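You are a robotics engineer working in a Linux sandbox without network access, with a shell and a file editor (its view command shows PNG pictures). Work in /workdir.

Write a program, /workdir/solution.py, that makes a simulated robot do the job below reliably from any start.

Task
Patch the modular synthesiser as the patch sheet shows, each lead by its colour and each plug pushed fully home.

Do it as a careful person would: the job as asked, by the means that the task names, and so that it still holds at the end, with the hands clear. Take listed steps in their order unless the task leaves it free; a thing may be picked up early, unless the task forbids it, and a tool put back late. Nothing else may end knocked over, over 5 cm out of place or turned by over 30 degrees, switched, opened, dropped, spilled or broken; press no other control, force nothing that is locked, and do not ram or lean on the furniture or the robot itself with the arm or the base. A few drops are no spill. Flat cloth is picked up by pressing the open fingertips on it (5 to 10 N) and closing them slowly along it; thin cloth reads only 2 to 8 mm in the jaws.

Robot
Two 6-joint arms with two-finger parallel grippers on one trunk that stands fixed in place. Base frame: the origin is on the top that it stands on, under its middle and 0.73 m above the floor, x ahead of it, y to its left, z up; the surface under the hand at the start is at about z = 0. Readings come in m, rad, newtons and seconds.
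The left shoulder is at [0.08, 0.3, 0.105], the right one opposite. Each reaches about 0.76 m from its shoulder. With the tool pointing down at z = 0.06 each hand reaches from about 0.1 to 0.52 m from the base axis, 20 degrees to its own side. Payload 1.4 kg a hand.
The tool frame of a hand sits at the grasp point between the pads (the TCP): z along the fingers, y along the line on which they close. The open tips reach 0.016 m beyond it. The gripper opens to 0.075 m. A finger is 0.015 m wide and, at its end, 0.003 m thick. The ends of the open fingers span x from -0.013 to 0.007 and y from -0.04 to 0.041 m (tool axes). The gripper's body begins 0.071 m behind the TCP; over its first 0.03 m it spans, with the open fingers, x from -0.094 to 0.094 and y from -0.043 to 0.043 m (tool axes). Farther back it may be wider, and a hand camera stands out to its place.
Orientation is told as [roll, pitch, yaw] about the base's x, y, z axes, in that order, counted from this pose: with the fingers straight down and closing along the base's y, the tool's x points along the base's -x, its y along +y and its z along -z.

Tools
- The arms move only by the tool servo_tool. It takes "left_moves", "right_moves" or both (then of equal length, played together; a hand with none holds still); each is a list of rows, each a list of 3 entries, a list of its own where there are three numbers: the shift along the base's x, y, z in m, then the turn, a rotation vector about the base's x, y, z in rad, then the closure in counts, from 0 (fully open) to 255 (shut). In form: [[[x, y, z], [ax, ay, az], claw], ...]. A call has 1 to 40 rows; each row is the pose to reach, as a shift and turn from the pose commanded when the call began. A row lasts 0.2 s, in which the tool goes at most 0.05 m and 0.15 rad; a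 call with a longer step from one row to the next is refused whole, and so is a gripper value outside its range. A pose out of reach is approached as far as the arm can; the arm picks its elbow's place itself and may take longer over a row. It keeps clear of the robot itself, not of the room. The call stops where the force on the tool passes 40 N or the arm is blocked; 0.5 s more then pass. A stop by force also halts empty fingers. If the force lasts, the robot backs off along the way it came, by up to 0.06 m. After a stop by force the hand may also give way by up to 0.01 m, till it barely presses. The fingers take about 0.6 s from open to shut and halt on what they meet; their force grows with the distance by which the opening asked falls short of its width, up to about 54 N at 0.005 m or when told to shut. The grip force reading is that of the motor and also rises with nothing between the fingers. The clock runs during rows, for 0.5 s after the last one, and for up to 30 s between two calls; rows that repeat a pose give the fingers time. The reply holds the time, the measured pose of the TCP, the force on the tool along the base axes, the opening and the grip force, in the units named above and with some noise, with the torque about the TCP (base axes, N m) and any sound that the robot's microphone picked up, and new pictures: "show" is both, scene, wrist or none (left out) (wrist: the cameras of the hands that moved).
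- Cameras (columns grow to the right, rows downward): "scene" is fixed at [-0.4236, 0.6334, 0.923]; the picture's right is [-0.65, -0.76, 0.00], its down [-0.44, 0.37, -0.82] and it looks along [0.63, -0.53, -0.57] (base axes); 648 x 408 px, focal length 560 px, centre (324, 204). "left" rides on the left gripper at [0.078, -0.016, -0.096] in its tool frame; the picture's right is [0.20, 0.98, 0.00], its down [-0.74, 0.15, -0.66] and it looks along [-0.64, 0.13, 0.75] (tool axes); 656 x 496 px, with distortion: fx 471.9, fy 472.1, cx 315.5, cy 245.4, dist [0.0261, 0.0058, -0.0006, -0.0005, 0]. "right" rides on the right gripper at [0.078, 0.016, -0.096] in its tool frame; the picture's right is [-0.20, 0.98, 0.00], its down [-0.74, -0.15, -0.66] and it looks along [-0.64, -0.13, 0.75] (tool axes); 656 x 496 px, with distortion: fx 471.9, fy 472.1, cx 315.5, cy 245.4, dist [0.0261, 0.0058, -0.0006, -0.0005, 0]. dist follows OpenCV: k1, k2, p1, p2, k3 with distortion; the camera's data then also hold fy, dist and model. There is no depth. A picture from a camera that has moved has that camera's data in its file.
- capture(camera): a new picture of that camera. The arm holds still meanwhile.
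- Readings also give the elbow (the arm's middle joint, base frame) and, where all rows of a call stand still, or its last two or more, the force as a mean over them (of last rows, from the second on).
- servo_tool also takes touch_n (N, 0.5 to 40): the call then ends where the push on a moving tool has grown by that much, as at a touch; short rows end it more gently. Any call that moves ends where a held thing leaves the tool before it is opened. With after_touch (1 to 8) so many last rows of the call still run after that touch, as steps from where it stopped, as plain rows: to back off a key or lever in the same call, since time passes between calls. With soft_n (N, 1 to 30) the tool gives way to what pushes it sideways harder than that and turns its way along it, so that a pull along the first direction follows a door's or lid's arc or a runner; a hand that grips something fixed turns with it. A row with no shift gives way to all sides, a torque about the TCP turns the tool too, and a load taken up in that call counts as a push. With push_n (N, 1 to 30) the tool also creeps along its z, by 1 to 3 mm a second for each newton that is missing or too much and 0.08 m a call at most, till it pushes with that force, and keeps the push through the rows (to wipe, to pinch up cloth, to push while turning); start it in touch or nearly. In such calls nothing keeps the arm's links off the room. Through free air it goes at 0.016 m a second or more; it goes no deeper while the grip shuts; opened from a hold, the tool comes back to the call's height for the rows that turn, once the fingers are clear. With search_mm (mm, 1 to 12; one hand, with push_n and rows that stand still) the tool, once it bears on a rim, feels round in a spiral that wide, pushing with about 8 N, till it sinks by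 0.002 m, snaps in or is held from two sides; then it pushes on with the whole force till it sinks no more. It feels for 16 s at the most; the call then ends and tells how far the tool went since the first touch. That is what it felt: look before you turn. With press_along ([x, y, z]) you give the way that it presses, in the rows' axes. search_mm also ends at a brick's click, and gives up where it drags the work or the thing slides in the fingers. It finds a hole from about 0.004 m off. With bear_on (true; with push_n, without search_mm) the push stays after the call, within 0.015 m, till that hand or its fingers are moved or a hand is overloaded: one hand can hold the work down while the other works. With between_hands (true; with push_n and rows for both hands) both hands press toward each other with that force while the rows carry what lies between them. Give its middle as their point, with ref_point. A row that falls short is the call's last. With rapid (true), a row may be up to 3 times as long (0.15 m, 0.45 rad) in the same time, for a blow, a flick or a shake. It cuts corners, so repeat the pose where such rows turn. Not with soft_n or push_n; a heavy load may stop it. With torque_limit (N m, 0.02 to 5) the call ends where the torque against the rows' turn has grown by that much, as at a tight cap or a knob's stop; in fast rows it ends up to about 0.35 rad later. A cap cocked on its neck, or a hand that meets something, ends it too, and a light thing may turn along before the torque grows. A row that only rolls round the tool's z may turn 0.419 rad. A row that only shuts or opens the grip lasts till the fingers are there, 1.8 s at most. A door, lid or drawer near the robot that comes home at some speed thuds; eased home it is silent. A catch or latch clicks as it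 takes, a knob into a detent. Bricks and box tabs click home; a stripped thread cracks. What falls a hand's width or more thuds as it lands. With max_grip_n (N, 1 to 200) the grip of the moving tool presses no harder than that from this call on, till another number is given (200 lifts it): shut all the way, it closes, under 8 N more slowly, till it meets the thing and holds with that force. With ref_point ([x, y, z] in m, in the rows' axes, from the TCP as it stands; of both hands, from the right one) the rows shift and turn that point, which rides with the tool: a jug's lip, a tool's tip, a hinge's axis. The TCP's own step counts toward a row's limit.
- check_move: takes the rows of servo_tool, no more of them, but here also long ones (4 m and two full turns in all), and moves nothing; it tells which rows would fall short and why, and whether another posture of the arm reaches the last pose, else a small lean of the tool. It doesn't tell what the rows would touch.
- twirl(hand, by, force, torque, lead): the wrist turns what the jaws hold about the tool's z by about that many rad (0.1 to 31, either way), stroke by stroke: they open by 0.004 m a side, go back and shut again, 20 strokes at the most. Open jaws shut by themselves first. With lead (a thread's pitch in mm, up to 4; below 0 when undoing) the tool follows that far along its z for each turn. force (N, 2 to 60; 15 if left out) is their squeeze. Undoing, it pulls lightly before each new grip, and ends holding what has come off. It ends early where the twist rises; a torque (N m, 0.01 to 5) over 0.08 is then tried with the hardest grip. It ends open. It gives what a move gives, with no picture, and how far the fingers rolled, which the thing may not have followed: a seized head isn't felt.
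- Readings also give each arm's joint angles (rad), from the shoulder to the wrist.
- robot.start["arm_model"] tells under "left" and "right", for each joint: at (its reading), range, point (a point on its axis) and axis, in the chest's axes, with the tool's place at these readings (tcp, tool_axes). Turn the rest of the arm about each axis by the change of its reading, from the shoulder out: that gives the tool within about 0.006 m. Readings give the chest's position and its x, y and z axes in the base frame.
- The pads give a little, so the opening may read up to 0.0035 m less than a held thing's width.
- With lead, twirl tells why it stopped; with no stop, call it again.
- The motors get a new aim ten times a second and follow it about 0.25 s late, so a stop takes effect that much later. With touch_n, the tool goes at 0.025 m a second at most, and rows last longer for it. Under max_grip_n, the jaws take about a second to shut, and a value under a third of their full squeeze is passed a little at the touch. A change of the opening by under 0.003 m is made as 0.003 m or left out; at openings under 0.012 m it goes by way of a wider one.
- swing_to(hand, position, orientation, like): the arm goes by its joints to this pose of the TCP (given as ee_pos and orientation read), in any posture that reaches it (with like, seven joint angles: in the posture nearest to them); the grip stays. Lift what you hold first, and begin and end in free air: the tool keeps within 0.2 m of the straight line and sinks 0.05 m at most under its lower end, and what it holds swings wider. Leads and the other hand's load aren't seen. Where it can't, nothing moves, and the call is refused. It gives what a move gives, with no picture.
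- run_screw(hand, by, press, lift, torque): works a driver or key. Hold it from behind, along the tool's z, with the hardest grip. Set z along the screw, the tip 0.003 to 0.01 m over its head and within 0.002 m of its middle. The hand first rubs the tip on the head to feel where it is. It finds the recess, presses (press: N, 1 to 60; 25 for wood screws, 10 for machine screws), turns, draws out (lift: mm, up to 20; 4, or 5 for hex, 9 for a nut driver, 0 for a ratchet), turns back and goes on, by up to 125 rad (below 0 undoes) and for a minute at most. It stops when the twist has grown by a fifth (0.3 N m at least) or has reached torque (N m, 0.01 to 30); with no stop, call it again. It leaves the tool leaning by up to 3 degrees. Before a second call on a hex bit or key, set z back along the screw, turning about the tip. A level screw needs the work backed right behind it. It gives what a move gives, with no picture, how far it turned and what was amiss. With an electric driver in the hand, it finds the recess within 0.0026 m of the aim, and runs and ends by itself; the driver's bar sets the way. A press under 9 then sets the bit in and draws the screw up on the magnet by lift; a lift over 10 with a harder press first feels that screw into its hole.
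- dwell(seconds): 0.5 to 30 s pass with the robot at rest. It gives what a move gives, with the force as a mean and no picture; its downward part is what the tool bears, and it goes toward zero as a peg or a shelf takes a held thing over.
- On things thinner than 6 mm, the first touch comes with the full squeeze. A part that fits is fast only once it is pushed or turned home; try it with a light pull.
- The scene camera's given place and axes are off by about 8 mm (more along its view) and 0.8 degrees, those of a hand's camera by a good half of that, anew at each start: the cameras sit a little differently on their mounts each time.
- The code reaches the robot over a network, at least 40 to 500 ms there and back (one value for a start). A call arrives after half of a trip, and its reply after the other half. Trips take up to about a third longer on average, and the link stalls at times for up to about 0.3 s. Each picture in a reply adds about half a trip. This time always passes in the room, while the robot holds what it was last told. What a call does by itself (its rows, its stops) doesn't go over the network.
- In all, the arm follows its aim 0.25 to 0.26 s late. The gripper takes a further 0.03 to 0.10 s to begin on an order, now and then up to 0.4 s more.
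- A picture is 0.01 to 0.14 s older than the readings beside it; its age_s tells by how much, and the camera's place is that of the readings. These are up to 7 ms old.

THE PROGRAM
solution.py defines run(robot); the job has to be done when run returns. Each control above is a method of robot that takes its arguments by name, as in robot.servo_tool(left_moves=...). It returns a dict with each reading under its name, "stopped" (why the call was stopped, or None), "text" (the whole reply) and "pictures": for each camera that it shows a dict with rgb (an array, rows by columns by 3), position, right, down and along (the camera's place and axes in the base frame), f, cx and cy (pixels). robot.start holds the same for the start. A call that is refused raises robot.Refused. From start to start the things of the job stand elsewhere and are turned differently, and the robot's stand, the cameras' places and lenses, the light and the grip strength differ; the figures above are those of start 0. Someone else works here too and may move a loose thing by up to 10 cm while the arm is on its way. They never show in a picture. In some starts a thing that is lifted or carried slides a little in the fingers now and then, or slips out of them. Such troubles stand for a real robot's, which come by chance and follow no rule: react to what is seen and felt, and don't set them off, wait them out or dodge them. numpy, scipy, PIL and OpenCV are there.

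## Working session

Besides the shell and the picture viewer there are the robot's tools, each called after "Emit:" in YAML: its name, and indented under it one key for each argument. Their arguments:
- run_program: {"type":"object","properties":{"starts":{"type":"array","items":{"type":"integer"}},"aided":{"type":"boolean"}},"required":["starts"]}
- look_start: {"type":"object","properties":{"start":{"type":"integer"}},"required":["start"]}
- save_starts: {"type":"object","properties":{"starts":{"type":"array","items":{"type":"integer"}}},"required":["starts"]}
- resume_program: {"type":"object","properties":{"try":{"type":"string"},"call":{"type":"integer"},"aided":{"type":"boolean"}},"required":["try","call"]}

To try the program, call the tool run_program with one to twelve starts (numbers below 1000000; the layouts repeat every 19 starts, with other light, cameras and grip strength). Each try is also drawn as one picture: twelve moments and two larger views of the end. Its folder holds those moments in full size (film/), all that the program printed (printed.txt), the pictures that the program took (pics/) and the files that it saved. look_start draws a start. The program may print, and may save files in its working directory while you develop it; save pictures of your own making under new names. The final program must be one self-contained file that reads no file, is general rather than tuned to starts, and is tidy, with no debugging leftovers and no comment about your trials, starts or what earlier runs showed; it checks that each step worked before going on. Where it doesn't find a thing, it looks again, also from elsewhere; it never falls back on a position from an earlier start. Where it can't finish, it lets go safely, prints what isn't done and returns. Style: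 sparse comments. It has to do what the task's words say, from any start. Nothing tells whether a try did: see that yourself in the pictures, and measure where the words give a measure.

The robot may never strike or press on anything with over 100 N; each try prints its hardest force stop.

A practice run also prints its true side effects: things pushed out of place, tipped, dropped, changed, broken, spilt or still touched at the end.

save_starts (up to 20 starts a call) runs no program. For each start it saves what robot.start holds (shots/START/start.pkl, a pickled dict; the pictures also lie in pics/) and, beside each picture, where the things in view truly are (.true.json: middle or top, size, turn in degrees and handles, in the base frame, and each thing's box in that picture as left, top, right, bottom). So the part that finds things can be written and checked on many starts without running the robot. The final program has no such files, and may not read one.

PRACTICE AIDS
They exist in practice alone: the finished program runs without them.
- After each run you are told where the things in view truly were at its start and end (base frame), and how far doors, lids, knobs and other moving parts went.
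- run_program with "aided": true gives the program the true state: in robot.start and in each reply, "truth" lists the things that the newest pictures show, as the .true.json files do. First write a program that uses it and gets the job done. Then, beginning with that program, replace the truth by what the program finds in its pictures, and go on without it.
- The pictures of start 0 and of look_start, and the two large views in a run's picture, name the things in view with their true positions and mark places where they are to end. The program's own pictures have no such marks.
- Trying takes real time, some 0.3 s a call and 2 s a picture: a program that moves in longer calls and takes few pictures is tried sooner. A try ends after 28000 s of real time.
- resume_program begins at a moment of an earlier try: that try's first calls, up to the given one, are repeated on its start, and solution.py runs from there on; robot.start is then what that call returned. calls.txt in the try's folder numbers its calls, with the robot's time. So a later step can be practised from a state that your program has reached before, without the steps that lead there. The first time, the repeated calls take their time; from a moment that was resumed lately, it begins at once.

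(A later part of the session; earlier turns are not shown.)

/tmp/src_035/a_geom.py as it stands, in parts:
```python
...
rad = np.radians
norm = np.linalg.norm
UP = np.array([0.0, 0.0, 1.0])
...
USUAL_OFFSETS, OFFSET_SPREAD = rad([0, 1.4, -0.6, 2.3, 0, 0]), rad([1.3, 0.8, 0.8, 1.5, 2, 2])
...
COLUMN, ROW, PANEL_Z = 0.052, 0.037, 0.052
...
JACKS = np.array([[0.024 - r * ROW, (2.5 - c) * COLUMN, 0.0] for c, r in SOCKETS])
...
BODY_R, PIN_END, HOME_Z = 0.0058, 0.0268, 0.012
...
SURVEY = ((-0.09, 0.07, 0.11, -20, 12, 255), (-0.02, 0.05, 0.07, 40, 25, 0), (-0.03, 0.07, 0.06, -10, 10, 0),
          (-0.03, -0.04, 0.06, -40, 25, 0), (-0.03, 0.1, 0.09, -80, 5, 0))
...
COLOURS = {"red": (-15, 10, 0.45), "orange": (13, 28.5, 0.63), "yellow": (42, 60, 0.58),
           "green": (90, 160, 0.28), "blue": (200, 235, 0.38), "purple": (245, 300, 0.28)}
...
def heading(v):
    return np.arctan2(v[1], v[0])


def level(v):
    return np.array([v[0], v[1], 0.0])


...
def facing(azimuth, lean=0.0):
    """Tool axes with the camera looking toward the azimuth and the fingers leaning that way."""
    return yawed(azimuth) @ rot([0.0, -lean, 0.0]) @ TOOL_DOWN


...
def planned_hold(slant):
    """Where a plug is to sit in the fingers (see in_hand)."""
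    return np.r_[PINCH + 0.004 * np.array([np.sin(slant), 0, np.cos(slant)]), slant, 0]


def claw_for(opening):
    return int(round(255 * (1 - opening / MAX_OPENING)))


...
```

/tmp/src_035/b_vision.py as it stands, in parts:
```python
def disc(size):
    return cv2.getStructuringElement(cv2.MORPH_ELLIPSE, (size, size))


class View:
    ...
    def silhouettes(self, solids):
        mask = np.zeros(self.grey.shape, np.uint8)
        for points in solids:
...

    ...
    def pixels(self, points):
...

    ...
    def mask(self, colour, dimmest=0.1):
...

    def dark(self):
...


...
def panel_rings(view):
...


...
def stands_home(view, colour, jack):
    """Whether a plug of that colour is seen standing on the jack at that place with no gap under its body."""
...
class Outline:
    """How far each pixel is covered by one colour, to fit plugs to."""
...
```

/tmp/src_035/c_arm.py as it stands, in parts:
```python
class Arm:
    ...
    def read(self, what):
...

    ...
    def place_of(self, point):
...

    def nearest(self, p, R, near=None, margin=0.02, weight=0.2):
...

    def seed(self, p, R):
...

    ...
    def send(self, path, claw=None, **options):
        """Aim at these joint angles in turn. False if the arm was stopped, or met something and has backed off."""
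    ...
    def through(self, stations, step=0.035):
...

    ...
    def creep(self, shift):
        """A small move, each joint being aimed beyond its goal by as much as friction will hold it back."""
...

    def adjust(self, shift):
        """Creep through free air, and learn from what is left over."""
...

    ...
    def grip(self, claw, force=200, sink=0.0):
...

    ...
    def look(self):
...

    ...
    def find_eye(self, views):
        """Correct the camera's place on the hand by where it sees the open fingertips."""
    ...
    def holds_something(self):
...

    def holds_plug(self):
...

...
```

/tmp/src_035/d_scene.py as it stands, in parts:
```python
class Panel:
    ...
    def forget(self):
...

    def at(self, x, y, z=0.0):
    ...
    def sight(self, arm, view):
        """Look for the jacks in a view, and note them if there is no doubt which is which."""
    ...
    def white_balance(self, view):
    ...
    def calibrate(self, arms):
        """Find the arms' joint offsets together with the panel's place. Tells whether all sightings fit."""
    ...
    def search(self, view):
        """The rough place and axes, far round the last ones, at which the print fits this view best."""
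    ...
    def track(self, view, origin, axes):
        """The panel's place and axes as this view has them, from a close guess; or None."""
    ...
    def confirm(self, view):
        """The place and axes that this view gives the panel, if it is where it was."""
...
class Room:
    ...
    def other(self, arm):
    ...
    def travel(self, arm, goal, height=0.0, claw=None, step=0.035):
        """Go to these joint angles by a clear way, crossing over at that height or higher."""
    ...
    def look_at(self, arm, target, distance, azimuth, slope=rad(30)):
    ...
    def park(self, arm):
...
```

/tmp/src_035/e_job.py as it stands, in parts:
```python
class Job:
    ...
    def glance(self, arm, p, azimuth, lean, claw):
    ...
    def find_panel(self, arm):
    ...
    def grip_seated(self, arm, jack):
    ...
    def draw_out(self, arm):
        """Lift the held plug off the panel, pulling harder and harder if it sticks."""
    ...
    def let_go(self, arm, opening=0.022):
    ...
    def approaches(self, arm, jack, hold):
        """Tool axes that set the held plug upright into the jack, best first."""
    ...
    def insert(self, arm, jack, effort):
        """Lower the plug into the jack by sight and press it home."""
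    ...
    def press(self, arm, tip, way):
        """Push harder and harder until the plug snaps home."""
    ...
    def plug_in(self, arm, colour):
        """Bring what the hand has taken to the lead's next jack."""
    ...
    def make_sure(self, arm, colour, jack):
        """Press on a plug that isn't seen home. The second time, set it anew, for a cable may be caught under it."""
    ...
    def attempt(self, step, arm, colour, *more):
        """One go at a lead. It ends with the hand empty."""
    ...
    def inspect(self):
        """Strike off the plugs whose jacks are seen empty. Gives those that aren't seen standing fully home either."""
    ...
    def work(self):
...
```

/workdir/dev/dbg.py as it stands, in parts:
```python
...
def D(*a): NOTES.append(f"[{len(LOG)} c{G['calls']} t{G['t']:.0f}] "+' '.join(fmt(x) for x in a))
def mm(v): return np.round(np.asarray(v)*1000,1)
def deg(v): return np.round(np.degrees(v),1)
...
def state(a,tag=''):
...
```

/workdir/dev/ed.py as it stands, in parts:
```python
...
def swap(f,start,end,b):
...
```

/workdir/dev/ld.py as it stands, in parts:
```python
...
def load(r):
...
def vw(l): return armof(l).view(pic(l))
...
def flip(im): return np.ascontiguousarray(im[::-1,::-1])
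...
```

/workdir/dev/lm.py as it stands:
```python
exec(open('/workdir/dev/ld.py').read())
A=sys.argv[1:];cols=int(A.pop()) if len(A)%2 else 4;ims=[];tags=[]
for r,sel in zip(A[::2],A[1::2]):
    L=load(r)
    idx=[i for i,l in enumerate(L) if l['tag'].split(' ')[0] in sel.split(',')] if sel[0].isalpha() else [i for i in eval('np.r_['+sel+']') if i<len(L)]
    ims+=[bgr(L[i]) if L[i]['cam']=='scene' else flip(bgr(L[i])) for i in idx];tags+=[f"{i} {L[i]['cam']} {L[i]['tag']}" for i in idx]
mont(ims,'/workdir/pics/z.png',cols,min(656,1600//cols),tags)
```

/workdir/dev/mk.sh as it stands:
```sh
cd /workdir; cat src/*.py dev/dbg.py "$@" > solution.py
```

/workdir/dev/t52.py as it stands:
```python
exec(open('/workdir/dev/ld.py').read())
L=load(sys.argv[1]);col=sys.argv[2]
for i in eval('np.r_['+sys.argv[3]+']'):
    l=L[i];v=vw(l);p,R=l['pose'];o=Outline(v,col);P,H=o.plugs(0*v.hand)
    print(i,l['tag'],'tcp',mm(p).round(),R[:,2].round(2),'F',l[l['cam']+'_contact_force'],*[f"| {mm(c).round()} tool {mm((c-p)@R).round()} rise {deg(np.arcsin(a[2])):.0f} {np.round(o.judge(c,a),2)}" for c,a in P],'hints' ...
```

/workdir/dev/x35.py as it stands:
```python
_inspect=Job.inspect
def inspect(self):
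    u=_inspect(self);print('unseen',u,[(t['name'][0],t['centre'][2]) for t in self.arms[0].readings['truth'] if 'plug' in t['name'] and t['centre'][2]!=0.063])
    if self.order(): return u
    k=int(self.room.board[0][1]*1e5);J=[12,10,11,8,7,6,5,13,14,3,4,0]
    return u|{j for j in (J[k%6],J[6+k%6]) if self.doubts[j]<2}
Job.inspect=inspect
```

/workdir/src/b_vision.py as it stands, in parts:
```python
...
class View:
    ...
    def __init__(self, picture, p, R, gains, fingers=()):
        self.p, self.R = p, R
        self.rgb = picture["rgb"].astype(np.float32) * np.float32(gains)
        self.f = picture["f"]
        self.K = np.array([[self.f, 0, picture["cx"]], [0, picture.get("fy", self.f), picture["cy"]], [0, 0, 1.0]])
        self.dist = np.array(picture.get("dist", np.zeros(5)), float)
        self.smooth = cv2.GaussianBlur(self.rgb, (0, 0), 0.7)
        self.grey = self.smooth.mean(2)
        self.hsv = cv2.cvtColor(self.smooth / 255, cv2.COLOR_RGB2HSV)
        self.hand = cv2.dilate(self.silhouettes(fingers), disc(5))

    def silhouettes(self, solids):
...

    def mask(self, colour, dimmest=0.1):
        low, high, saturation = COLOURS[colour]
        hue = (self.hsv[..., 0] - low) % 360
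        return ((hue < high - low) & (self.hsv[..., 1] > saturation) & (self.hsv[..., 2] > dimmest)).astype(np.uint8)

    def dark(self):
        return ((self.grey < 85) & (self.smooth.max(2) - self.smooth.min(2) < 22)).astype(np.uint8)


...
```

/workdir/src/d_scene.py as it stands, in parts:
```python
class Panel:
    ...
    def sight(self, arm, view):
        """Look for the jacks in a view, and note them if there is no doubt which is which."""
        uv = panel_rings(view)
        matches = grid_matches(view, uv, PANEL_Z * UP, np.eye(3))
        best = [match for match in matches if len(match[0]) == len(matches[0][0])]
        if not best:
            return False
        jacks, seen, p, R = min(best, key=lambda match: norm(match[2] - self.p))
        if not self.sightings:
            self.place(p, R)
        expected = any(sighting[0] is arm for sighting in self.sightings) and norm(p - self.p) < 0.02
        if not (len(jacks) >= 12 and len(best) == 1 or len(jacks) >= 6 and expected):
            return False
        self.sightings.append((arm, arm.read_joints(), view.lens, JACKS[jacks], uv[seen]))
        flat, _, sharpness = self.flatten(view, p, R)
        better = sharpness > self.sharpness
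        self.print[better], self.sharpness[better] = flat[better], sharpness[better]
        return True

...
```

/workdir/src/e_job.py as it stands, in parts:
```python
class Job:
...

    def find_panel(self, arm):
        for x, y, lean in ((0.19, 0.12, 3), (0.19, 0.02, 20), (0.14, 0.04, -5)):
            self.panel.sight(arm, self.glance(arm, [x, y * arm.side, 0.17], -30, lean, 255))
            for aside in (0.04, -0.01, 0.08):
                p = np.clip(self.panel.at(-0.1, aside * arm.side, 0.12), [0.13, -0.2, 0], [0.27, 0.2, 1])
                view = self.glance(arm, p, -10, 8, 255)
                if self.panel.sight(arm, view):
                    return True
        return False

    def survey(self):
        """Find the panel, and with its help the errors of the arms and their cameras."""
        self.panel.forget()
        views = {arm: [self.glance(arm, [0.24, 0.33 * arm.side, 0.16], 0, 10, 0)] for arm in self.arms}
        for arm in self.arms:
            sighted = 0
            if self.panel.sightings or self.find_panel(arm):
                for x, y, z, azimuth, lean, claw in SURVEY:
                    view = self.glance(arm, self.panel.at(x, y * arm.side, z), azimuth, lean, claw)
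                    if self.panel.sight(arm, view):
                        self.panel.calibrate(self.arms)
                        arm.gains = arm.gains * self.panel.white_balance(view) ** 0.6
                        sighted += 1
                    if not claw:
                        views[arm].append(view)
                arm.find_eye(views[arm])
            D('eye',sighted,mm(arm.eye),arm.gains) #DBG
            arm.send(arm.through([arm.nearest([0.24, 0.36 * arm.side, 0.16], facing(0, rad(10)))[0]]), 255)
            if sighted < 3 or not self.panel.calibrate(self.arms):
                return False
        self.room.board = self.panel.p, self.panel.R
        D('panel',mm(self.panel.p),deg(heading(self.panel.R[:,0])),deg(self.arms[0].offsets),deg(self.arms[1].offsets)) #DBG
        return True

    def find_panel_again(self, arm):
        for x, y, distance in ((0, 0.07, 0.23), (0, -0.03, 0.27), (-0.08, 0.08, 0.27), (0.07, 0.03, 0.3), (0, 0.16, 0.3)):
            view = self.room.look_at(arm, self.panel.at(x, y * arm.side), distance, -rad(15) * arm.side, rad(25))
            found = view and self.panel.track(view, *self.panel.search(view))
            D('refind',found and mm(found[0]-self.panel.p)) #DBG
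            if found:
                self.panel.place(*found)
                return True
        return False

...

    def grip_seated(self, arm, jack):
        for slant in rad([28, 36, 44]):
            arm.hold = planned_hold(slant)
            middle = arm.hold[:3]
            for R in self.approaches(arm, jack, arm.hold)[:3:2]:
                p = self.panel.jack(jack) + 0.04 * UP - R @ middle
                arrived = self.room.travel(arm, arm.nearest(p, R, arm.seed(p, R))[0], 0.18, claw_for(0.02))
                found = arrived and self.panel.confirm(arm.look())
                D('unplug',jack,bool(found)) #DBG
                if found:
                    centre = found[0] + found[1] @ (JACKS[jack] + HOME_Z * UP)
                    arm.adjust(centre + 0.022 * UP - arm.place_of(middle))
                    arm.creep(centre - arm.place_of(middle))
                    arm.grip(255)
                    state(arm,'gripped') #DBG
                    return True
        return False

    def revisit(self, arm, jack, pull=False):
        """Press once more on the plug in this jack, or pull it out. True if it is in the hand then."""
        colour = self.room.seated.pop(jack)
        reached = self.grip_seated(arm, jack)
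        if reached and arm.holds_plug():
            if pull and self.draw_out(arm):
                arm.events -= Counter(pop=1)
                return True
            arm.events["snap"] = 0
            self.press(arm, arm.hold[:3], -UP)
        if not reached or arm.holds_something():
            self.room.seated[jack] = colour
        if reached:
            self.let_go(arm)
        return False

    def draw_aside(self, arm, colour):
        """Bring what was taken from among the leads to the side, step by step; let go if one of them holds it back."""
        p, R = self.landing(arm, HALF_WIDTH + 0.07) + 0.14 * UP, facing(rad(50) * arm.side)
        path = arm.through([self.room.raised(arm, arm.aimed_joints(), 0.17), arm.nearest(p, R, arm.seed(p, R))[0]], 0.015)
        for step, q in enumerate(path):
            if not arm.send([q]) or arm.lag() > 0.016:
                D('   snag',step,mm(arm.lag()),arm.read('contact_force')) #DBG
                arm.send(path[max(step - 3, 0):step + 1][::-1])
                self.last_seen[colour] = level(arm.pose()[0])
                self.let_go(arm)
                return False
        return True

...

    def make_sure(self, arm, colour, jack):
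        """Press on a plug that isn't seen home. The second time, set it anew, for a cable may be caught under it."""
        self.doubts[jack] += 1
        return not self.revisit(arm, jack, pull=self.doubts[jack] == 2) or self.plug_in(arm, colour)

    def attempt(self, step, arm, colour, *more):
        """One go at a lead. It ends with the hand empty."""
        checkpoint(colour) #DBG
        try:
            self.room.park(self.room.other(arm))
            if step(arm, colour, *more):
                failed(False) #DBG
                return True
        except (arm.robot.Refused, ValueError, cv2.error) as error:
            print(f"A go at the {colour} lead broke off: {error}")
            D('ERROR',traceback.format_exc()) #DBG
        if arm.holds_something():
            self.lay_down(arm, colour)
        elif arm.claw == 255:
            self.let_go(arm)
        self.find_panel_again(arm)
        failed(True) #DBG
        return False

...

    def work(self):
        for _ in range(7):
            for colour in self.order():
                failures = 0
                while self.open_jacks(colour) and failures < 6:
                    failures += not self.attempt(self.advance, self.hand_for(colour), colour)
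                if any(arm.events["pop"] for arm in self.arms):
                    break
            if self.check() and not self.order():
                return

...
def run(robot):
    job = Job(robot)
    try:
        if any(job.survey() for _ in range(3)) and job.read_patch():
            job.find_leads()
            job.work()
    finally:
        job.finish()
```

View /workdir/pics/z.png

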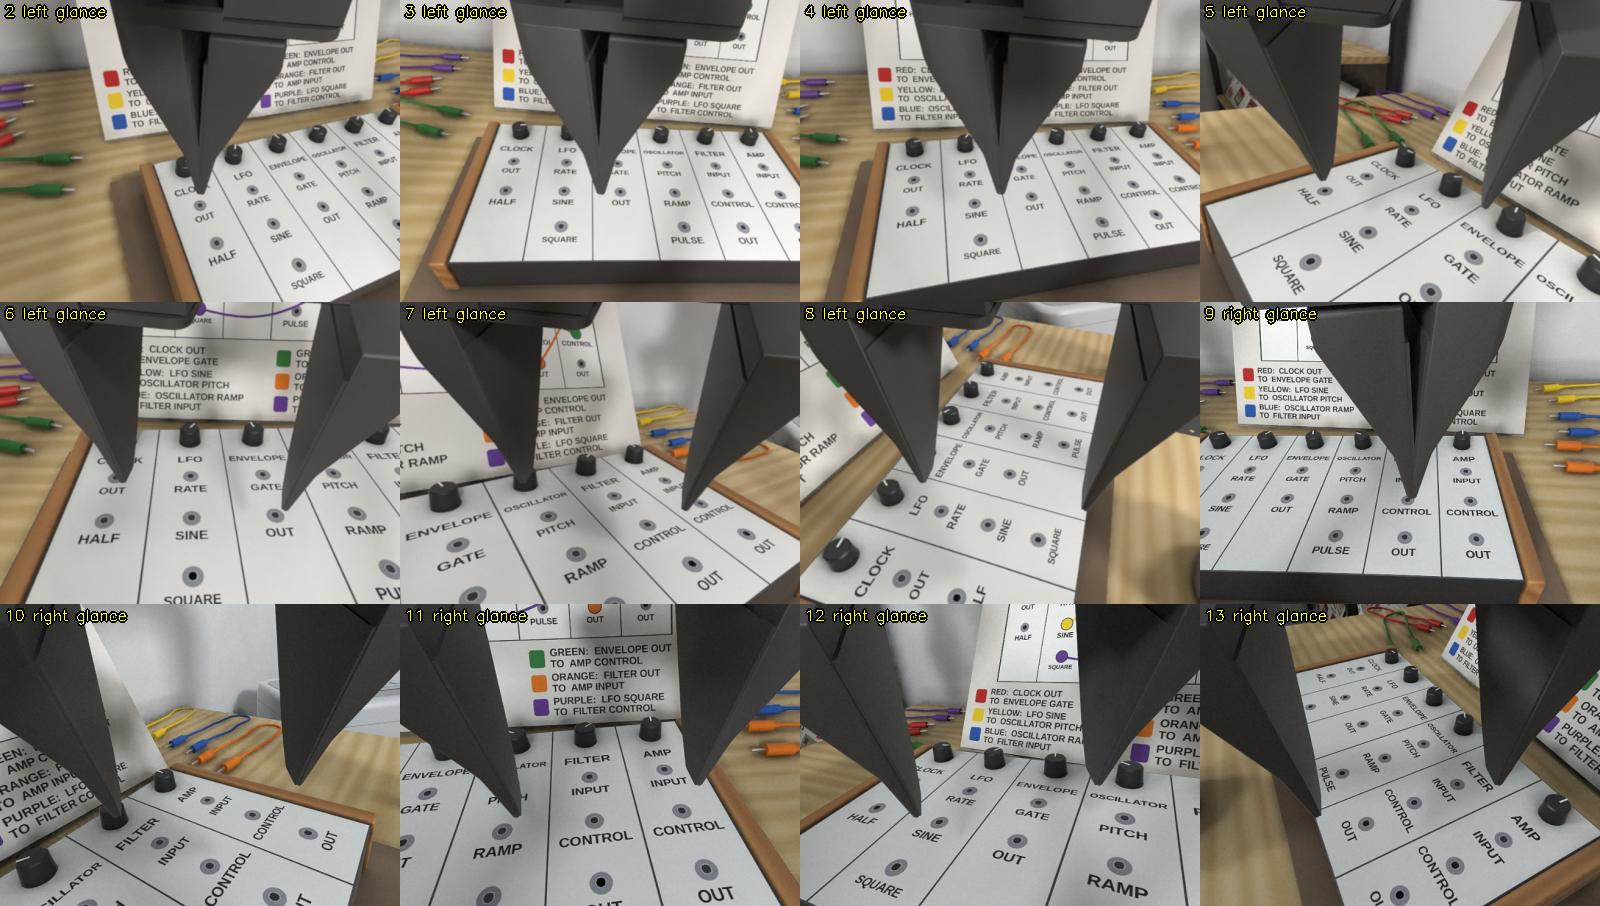

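```bash
cd /workdir; cat > /tmp/e.py <<'E'
import sys;sys.path.insert(0,'/workdir/dev');from ed import *
sub('d','''        expected = any(sighting[0] is arm for sighting in self.sightings) and norm(p - self.p) < 0.02
        if not (len(jacks) >= 12 and len(best) == 1 or len(jacks) >= 6 and expected):
''','''        expected = self.sightings and norm(level(p - self.p)) < 0.018
        if not (len(jacks) >= 10 and len(best) == 1 or len(jacks) >= 6 and expected):
''')
swap('e','    def find_panel(self, arm):','    def find_panel_again','''    def find_panel(self, arm):
        for x, y, lean in ((0.19, 0.12, 3), (0.19, 0.02, 20), (0.14, 0.04, -5)):
            if not self.panel.sightings:
                self.panel.sight(arm, self.glance(arm, [x, y * arm.side, 0.17], -30, lean, 255))
            for aside in (0.04, -0.01, 0.08):
                p = np.clip(self.panel.at(-0.1, aside * arm.side, 0.12), [0.13, -0.2, 0], [0.27, 0.2, 1])
                if self.panel.sight(arm, self.glance(arm, p, -10, 8, 255)):
                    return True
        return False

    def survey(self, higher):
        """Find the panel, and with its help the errors of the arms and their cameras."""
        self.panel.forget()
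        views = {arm: [self.glance(arm, [0.24, 0.33 * arm.side, 0.16], 0, 10, 0)] for arm in self.arms}
        for arm in self.arms:
            arm.offsets, sighted = USUAL_OFFSETS, 0
            if self.find_panel(arm):
                for x, y, z, azimuth, lean, claw in SURVEY:
                    view = self.glance(arm, self.panel.at(x, y * arm.side, z + higher), azimuth, lean, claw)
                    if self.panel.sight(arm, view):
                        if not self.panel.calibrate(self.arms) and sighted > 1:
                            break
                        arm.gains = arm.gains * self.panel.white_balance(view) ** 0.6
                        sighted += 1
                    if not claw:
                        views[arm].append(view)
                arm.find_eye(views[arm])
            D('eye',sighted,mm(arm.eye),arm.gains) #DBG
            arm.send(arm.through([arm.nearest([0.24, 0.36 * arm.side, 0.16], facing(0, rad(10)))[0]]), 255)
            if sighted < 3 or not self.panel.calibrate(self.arms):
                return False
        self.room.board = self.panel.p, self.panel.R
        D('panel',mm(self.panel.p),deg(heading(self.panel.R[:,0])),deg(self.arms[0].offsets),deg(self.arms[1].offsets)) #DBG
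        return True

''')
sub('e','any(job.survey() for _ in range(3))','any(job.survey(higher) for higher in (0, 0.01, 0.025, 0.04))')
E
python3 /tmp/e.py; grep -h calib runs/03[345]*/notes.txt | awk '{print $5}' | sort -n | tail -5; grep -h "calib\|eye" runs/034_start16/notes.txt; python3 dev/t52.py 035_start55 orange 202,205; python3 dev/lm.py 035_start55 202,205 2
```

```text
15.97
19.85
22.05
22.96
26.5
[7 c14 t13] calib 1.191 0.4025
[8 c16 t16] calib 1.634 0.4588
[9 c18 t18] calib 2.403 0.6663
[10 c20 t20] calib 3.438 0.8251
[11 c22 t23] calib 5.567 1.368
[11 c22 t23] eye 5 [ 76.6 -16.5 -97.4] [0.9863 0.9817 1.0335]
[11 c23 t26] calib 6.399 1.424
[12 c25 t29] calib 6.351 1.27
[13 c27 t32] calib 6.375 1.224
[14 c29 t34] calib 6.346 1.155
[15 c31 t37] calib 6.342 1.324
[16 c33 t40] calib 6.408 1.464
[16 c33 t40] eye 5 [ 77.2  17.1 -94.2] [0.9521 0.9849 1.0691]
[16 c34 t43] calib 6.729 1.35
202 spot tcp [ 265. -237.   74.] [-0.23 -0.12 -0.97] F [-4.1, -3.6, -1.5] hints [ 344. -140.   13.]
205 spot tcp [ 265. -243.   75.] [-0.25 -0.07 -0.97] F [-3.8, 0.0, 0.3] hints
```

View /workdir/pics/z.png

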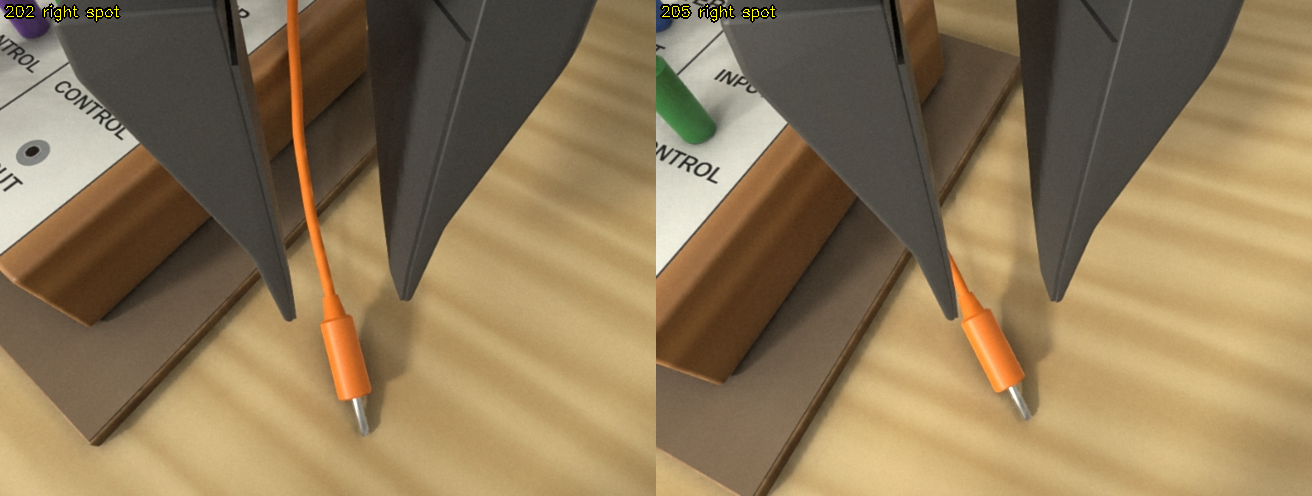

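```bash
cd /workdir; cat > dev/t64.py <<'E'
exec(open('/workdir/dev/ld.py').read())
L=load('035_start55');out=[]
for i in (202,205):
    v=vw(L[i]);o=Outline(v,'orange')
    ims=[v.rgb[...,::-1].clip(0,255),np.dstack([v.mask('orange')*255]*3),np.dstack([o.mask*255]*3),np.dstack([v.hsv[...,1]*255]*3)]
    out.append(np.hstack([cv2.resize(flip(im.astype(np.uint8))[280:440,280:400],None,fx=2.5,fy=2.5,interpolation=0) for im in ims]))
    h=flip(v.hsv);print(h[360,320:372:2,0].round(),h[360,320:372:2,1].round(2),h[360,320:372:2,2].round(2),sep='\n')
cv2.imwrite('pics/z.png',np.vstack(out))
E
python3 dev/t64.py
```

```text
[33. 33. 33. 32. 28. 27. 27. 26. 26. 25. 23. 23. 23. 24. 24. 24. 24. 23. 23. 23. 23. 23. 26. 31. 32. 31.]
[0.42 0.43 0.43 0.46 0.62 0.74 0.78 0.68 0.54 0.51 0.61 0.69 0.73 0.77 0.79 0.78 0.79 0.78 0.78 0.79 0.79 0.69 0.58 0.49 0.44 0.43]
[0.6  0.58 0.57 0.57 0.68 0.92 0.96 0.96 0.97 0.97 0.97 0.95 0.93 0.88 0.84 0.81 0.76 0.72 0.68 0.65 0.63 0.61 0.46 0.35 0.35 0.37]
[32. 29. 29. 30. 31. 30. 30. 29. 26. 25. 24. 24. 24. 24. 24. 24. 23. 23. 23. 23. 23. 27. 31. 32. 32. 32.]
[0.46 0.61 0.71 0.77 0.72 0.6  0.49 0.49 0.58 0.65 0.71 0.76 0.78 0.78 0.78 0.78 0.78 0.79 0.78 0.75 0.63 0.55 0.46 0.44 0.46 0.45]
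[0.6  0.7  0.93 0.96 0.96 0.97 0.97 0.97 0.97 0.97 0.96 0.96 0.93 0.89 0.85 0.8  0.75 0.72 0.7  0.68 0.62 0.43 0.38 0.39 0.4  0.42]
```

View /workdir/pics/z.png

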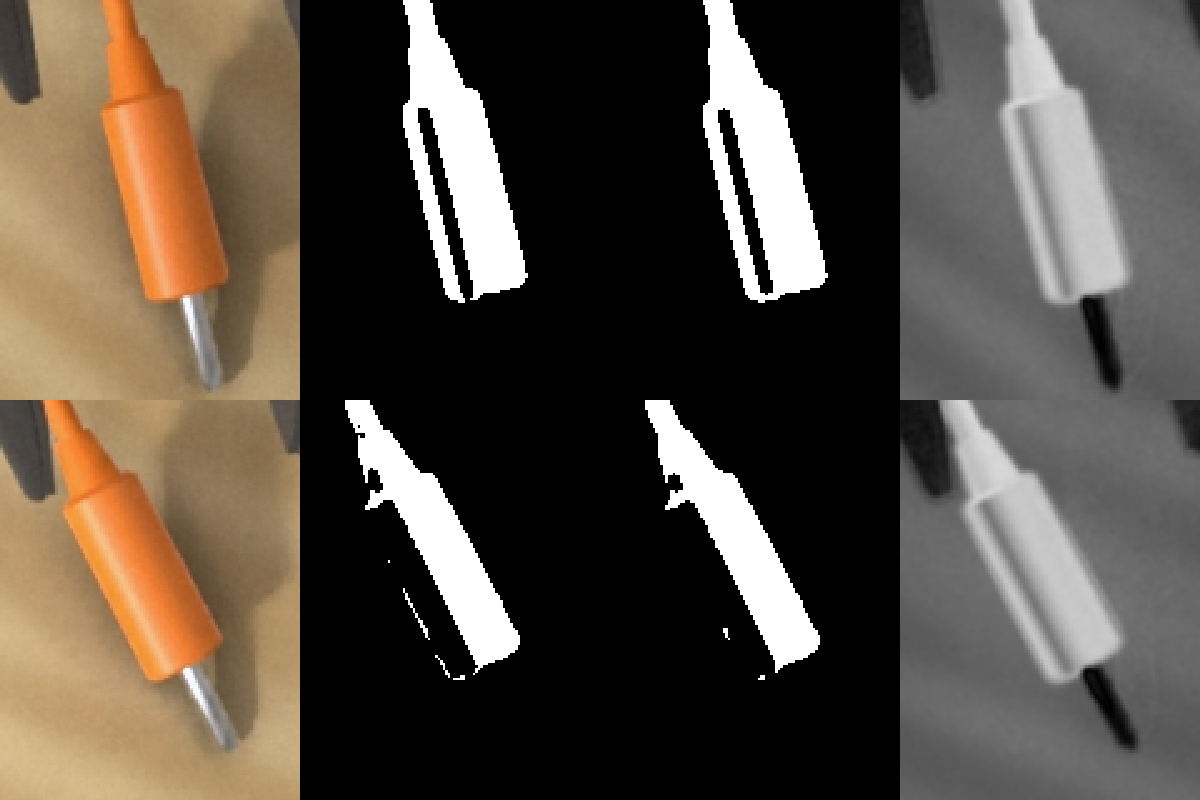

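```bash
cd /workdir; cat > /tmp/e.py <<'E'
import sys;sys.path.insert(0,'/workdir/dev');from ed import *
sub('b','''        self.hand = cv2.dilate(self.silhouettes(fingers), disc(5))
''','''        self.glare = cv2.blur(picture["rgb"].max(2), (3, 3)) > 246
        self.hand = cv2.dilate(self.silhouettes(fingers), disc(5))
''')
swap('b','    def mask(self, colour','    def dark(self)','''    def mask(self, colour, dimmest=0.1):
        low, high, least = COLOURS[colour]
        hue, saturation, value = cv2.split(self.hsv)
        beyond = (hue - low) % 360 - (high - low)
        sure = ((beyond < 0) & (saturation > least) & (value > dimmest)).astype(np.uint8)
        return sure | cv2.dilate(sure, np.ones((31, 31), np.uint8)) & (self.glare & (beyond < 4) & (saturation > 0.7 * least))

''')
swap('e','    def grip_seated','    def draw_aside','''    def grip_seated(self, arm, jack):
        """Shut the fingers where the plug in this jack stands. Gives by how much they missed that place, or None."""
        for slant in rad([28, 36, 44]):
            arm.hold = planned_hold(slant)
            middle = arm.hold[:3]
            for R in self.approaches(arm, jack, arm.hold)[:3:2]:
                p = self.panel.jack(jack) + 0.04 * UP - R @ middle
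                arrived = self.room.travel(arm, arm.nearest(p, R, arm.seed(p, R))[0], 0.18, claw_for(0.02))
                found = arrived and self.panel.confirm(arm.look())
                D('unplug',jack,bool(found)) #DBG
                if found:
                    centre = found[0] + found[1] @ (JACKS[jack] + HOME_Z * UP)
                    arm.adjust(centre + 0.022 * UP - arm.place_of(middle))
                    arm.creep(centre - arm.place_of(middle))
                    arm.grip(255)
                    state(arm,'gripped');D('   missed',mm(centre - arm.place_of(middle))) #DBG
                    return norm(centre - arm.place_of(middle))
        return None

    def revisit(self, arm, jack, pull=False):
        """Press once more on the plug in this jack, or pull it out. True if it is in the hand then."""
        colour = self.room.seated.pop(jack)
        missed = self.grip_seated(arm, jack)
        reached = missed is not None and missed < 0.009
        if reached and arm.holds_plug():
            if pull and self.draw_out(arm):
                arm.events -= Counter(pop=1)
                return True
            arm.events["snap"] = 0
            self.press(arm, arm.hold[:3], -UP)
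        if not reached or arm.holds_something():
            self.room.seated[jack] = colour
        if missed is not None:
            self.let_go(arm)
        return False

''')
swap('e','    def inspect(self):','    def work(self):','''    def inspect(self):
        """Note which jacks are seen empty and which with their plug fully home. Gives the plugs that are seen neither way."""
        unseen = {jack: colour for colour, jacks in self.patch.items() for jack in jacks}
        for azimuths, arm, turn in product(((-30, -65), (5, -90)), self.arms, (0, 1)):
            nearest = [jack for jack in unseen if arm.side * JACKS[jack, 1] > -COLUMN]
            if not nearest:
                continue
            self.room.park(self.room.other(arm))
            view = self.room.look_at(arm, self.panel.at(*JACKS[nearest].mean(0)), 0.25, rad(azimuths[turn]) * arm.side, rad(42))
            found = view and (self.panel.confirm(view) or self.panel.track(view, *self.panel.search(view)))
            if found:
                self.panel.place(*found)
                rings = panel_rings(view)
                for jack in list(unseen):
                    place = found[0] + found[1] @ JACKS[jack]
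                    if stands_home(view, unseen[jack], place):
                        self.room.seated[jack] = unseen.pop(jack)
                    elif (norm(rings - view.pixels(place), axis=1) < 3).any():
                        del unseen[jack]
                        if jack in self.room.seated:
                            self.last_seen[self.room.seated.pop(jack)] = place
            D('inspect',bool(found),set(unseen)) #DBG
        return unseen.keys() & self.room.seated.keys()

    def check(self):
        """Look the plugs over and see to the doubtful ones. True if none needed that."""
        for arm in self.arms:
            arm.events["pop"] = 0
        self.unseen = self.inspect()
        doubtful = {jack: self.room.seated[jack] for jack in self.unseen if self.doubts[jack] < 3}
        for jack, colour in doubtful.items():
            self.doubts[jack] += 1
            anew = self.doubts[jack] == 2
            aside = 2 * JACKS[self.patch[colour], 1].sum() - JACKS[jack, 1] if anew else JACKS[jack, 1]
            self.attempt(self.make_sure, self.arms[bool(aside < 0)], colour, jack, anew)
        return not doubtful

''')
swap('e','    def make_sure','    def attempt','''    def make_sure(self, arm, colour, jack, anew):
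        """Press on a plug that isn't seen home, or set it anew in case a cable is caught under it."""
        return not self.revisit(arm, jack, pull=anew) or self.plug_in(arm, colour)

''')
sub('e','''                        if not self.panel.calibrate(self.arms) and sighted > 1:
                            break
''','''                        self.panel.calibrate(self.arms)
''')
E
python3 /tmp/e.py; grep -h -A3 "unplug" runs/03[45]*/notes.txt | grep "unplug\|gripped" | cut -c1-150 | head -30
cat > dev/t65.py <<'E'
exec(open('/workdir/dev/ld.py').read())
rows=[]
for r in sorted(glob.glob('/workdir/runs/03[2345]*')):
    r=r.split('/')[-1];L=load(r)
    for i,l in list(enumerate(L))[::3]:
        if l['cam']=='scene' or l['tag'] not in('spot','find_plugs','find_leads'): continue
        v=vw(l)
        if v.glare.sum()<50: continue
        g=v.glare
        for c in COLOURS:
            v.glare=g;a=v.mask(c);v.glare=g&False;b=v.mask(c)
            rows.append((int(a.sum())-int(b.sum()),r,i,c))
rows.sort(reverse=True);print(rows[:14],len(rows))
ims=[]
for n,r,i,c in rows[:12]:
    v=vw(load(r)[i]);a=v.mask(c);v.glare=v.glare&False;b=v.mask(c);im=v.rgb[...,::-1].clip(0,255).astype(np.uint8);im[a>b]=(255,0,255);ims.append(cv2.resize(flip(im),(400,302)))
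cv2.imwrite('pics/z.png',np.vstack([np.hstack(ims[k:k+4]) for k in(0,4,8)]))
E
python3 dev/t65.py; python3 dev/t52.py 035_start55 orange 202,205
```

```text
[81 c249 t414] unplug 7 True
[81 c252 t419] gripped p=[293.1  42.9  75.5] z=[ 0.41  0.24 -0.88] F=[-0.1  0.   1.7] open=0.0106 gf=54.0
[218 c638 t1104] unplug 12 True
[218 c641 t1110] gripped p=[146.8 -97.3  76.1] z=[ 0.44 -0.16 -0.88] F=[0.1 1.4 2.4] open=0.0107 gf=53.2
[203 c630 t1149] unplug 12 True
[203 c633 t1154] gripped p=[187.9 -41.4  76.5] z=[ 0.4  -0.23 -0.89] F=[-0.3 -0.2  1.4] open=0.0106 gf=55.7
[204 c643 t1172] unplug 5 True
[204 c646 t1178] gripped p=[270.5  60.5  77.8] z=[ 0.1  -0.48 -0.87] F=[0.7 1.  6. ] open=0.0105 gf=52.6
[208 c662 t1211] unplug 12 True
[208 c665 t1216] gripped p=[188.2 -41.5  76.8] z=[ 0.4  -0.24 -0.88] F=[-0.4 -0.2  0.6] open=0.0106 gf=55.7
[217 c694 t1261] unplug 5 True
[217 c697 t1267] gripped p=[271.3  63.6  78.8] z=[ 0.09 -0.47 -0.88] F=[-1.4 -0.5  3.9] open=0.0106 gf=55.7
[221 c692 t1207] unplug 0 True
[221 c695 t1212] gripped p=[321.4 139.3  76.3] z=[ 0.48 -0.02 -0.88] F=[-0.5 -1.4  2.6] open=0.0108 gf=50.7
[222 c705 t1230] unplug 6 True
[222 c708 t1235] gripped p=[279.7  36.2  79.3] z=[ 0.46 -0.09 -0.89] F=[0.4 1.1 2.4] open=0.0105 gf=51.0
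[226 c726 t1270] unplug 0 True
[226 c729 t1274] gripped p=[319.7 138.   77.8] z=[ 0.47 -0.   -0.88] F=[ 1.8 -0.9  2. ] open=0.0108 gf=51.2
[232 c749 t1302] unplug 6 True
[232 c752 t1307] gripped p=[278.2  36.1  77.1] z=[ 0.45 -0.09 -0.89] F=[-0.4 -1.1  1.2] open=0.0108 gf=51.4
[187 c591 t1011] unplug 11 True
[187 c594 t1018] gripped p=[284.8  12.3 101.7] z=[ 0.05 -0.64 -0.77] F=[-3.1  3.  11.5] open=0.0 gf=45.5
[188 c599 t1029] unplug 14 True
[188 c602 t1034] gripped p=[251.1 -27.1  81.3] z=[ 0.46 -0.13 -0.88] F=[1.  1.3 4.3] open=0.0109 gf=59.3
[199 c632 t1082] unplug 4 True
[199 c635 t1087] gripped p=[292.8 178.1  74.8] z=[ 0.45  0.21 -0.87] F=[ 1.2 -1.   4.3] open=0.0105 gf=59.3
[(360, '034_start59', 108, 'orange'), (334, '034_start59', 114, 'orange'), (290, '034_start59', 36, 'orange'), (246, '034_start26', 195, 'orange'), (212, '035_start55', 207, 'orange'), (189, '035_start55', 45, 'orange'), (180, '035_start55', 201, 'orange'), (128, '035_start55', 204, 'orange'), (103, '034_start59', 171, 'orange'), (78, '034_start26', 111, 'orange'), (44, '034_start59', 171, 'yellow'), (42, '032_start40', 21, 'yellow'), (37, '034_start59', 210, 'orange'), (23, '035_start55', 150, 'yellow')] 342
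202 spot tcp [ 265. -237.   74.] [-0.23 -0.12 -0.97] F [-4.1, -3.6, -1.5] | [ 256. -242.   13.] tool [-5. -2. 62.] rise -5 [1. 0.] hints [ 344. -140.   13.]
205 spot tcp [ 265. -243.   75.] [-0.25 -0.07 -0.97] F [-3.8, 0.0, 0.3] | [ 256. -242.   14.] tool [-8.  0. 61.] rise -0 [0.91 0.  ] hints
```

View /workdir/pics/z.png

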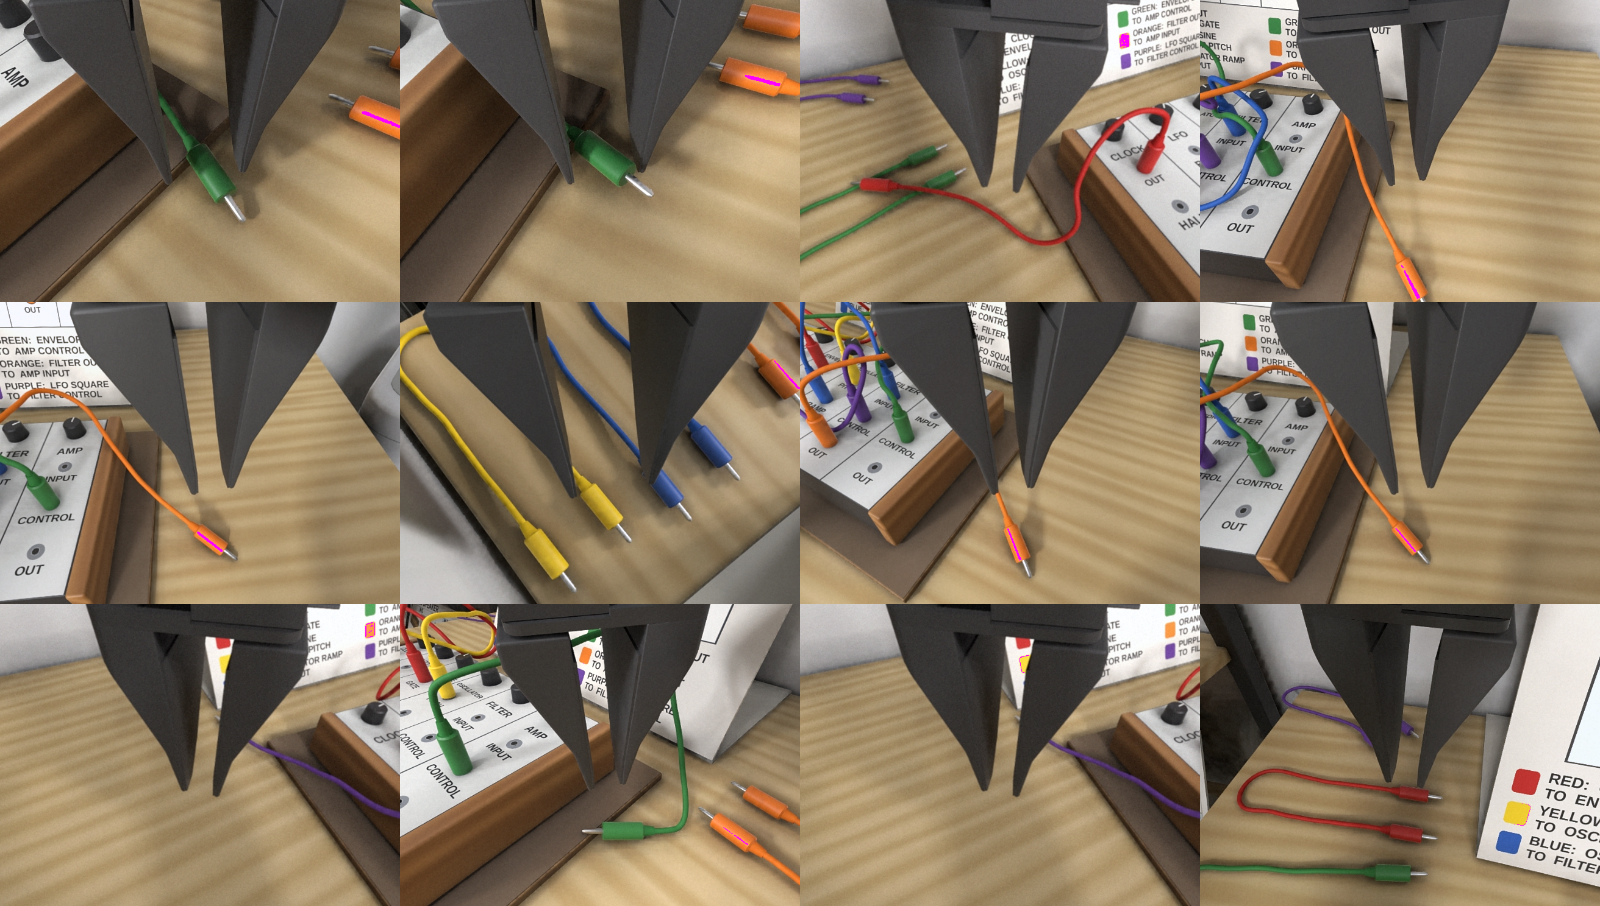

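```bash
cd /workdir; cat > /tmp/e.py <<'E'
import sys;sys.path.insert(0,'/workdir/dev');from ed import *
sub('d','''        expected = self.sightings and norm(level(p - self.p)) < 0.018
''','''        expected = any(sighting[0] is arm for sighting in self.sightings) and norm(p - self.p) < 0.02
''')
sub('e','def find_panel(self, arm):','def find_panel(self, arm, higher):')
sub('e','[x, y * arm.side, 0.17]','[x, y * arm.side, 0.17 + higher]')
sub('e','self.panel.at(-0.1, aside * arm.side, 0.12)','self.panel.at(-0.1, aside * arm.side, 0.12 + higher)')
sub('e','if self.find_panel(arm):','if self.find_panel(arm, higher):')
E
python3 /tmp/e.py; sh dev/mk.sh; python3 -c "import ast;ast.parse(open('solution.py').read())"
```

```text
(no output)
```

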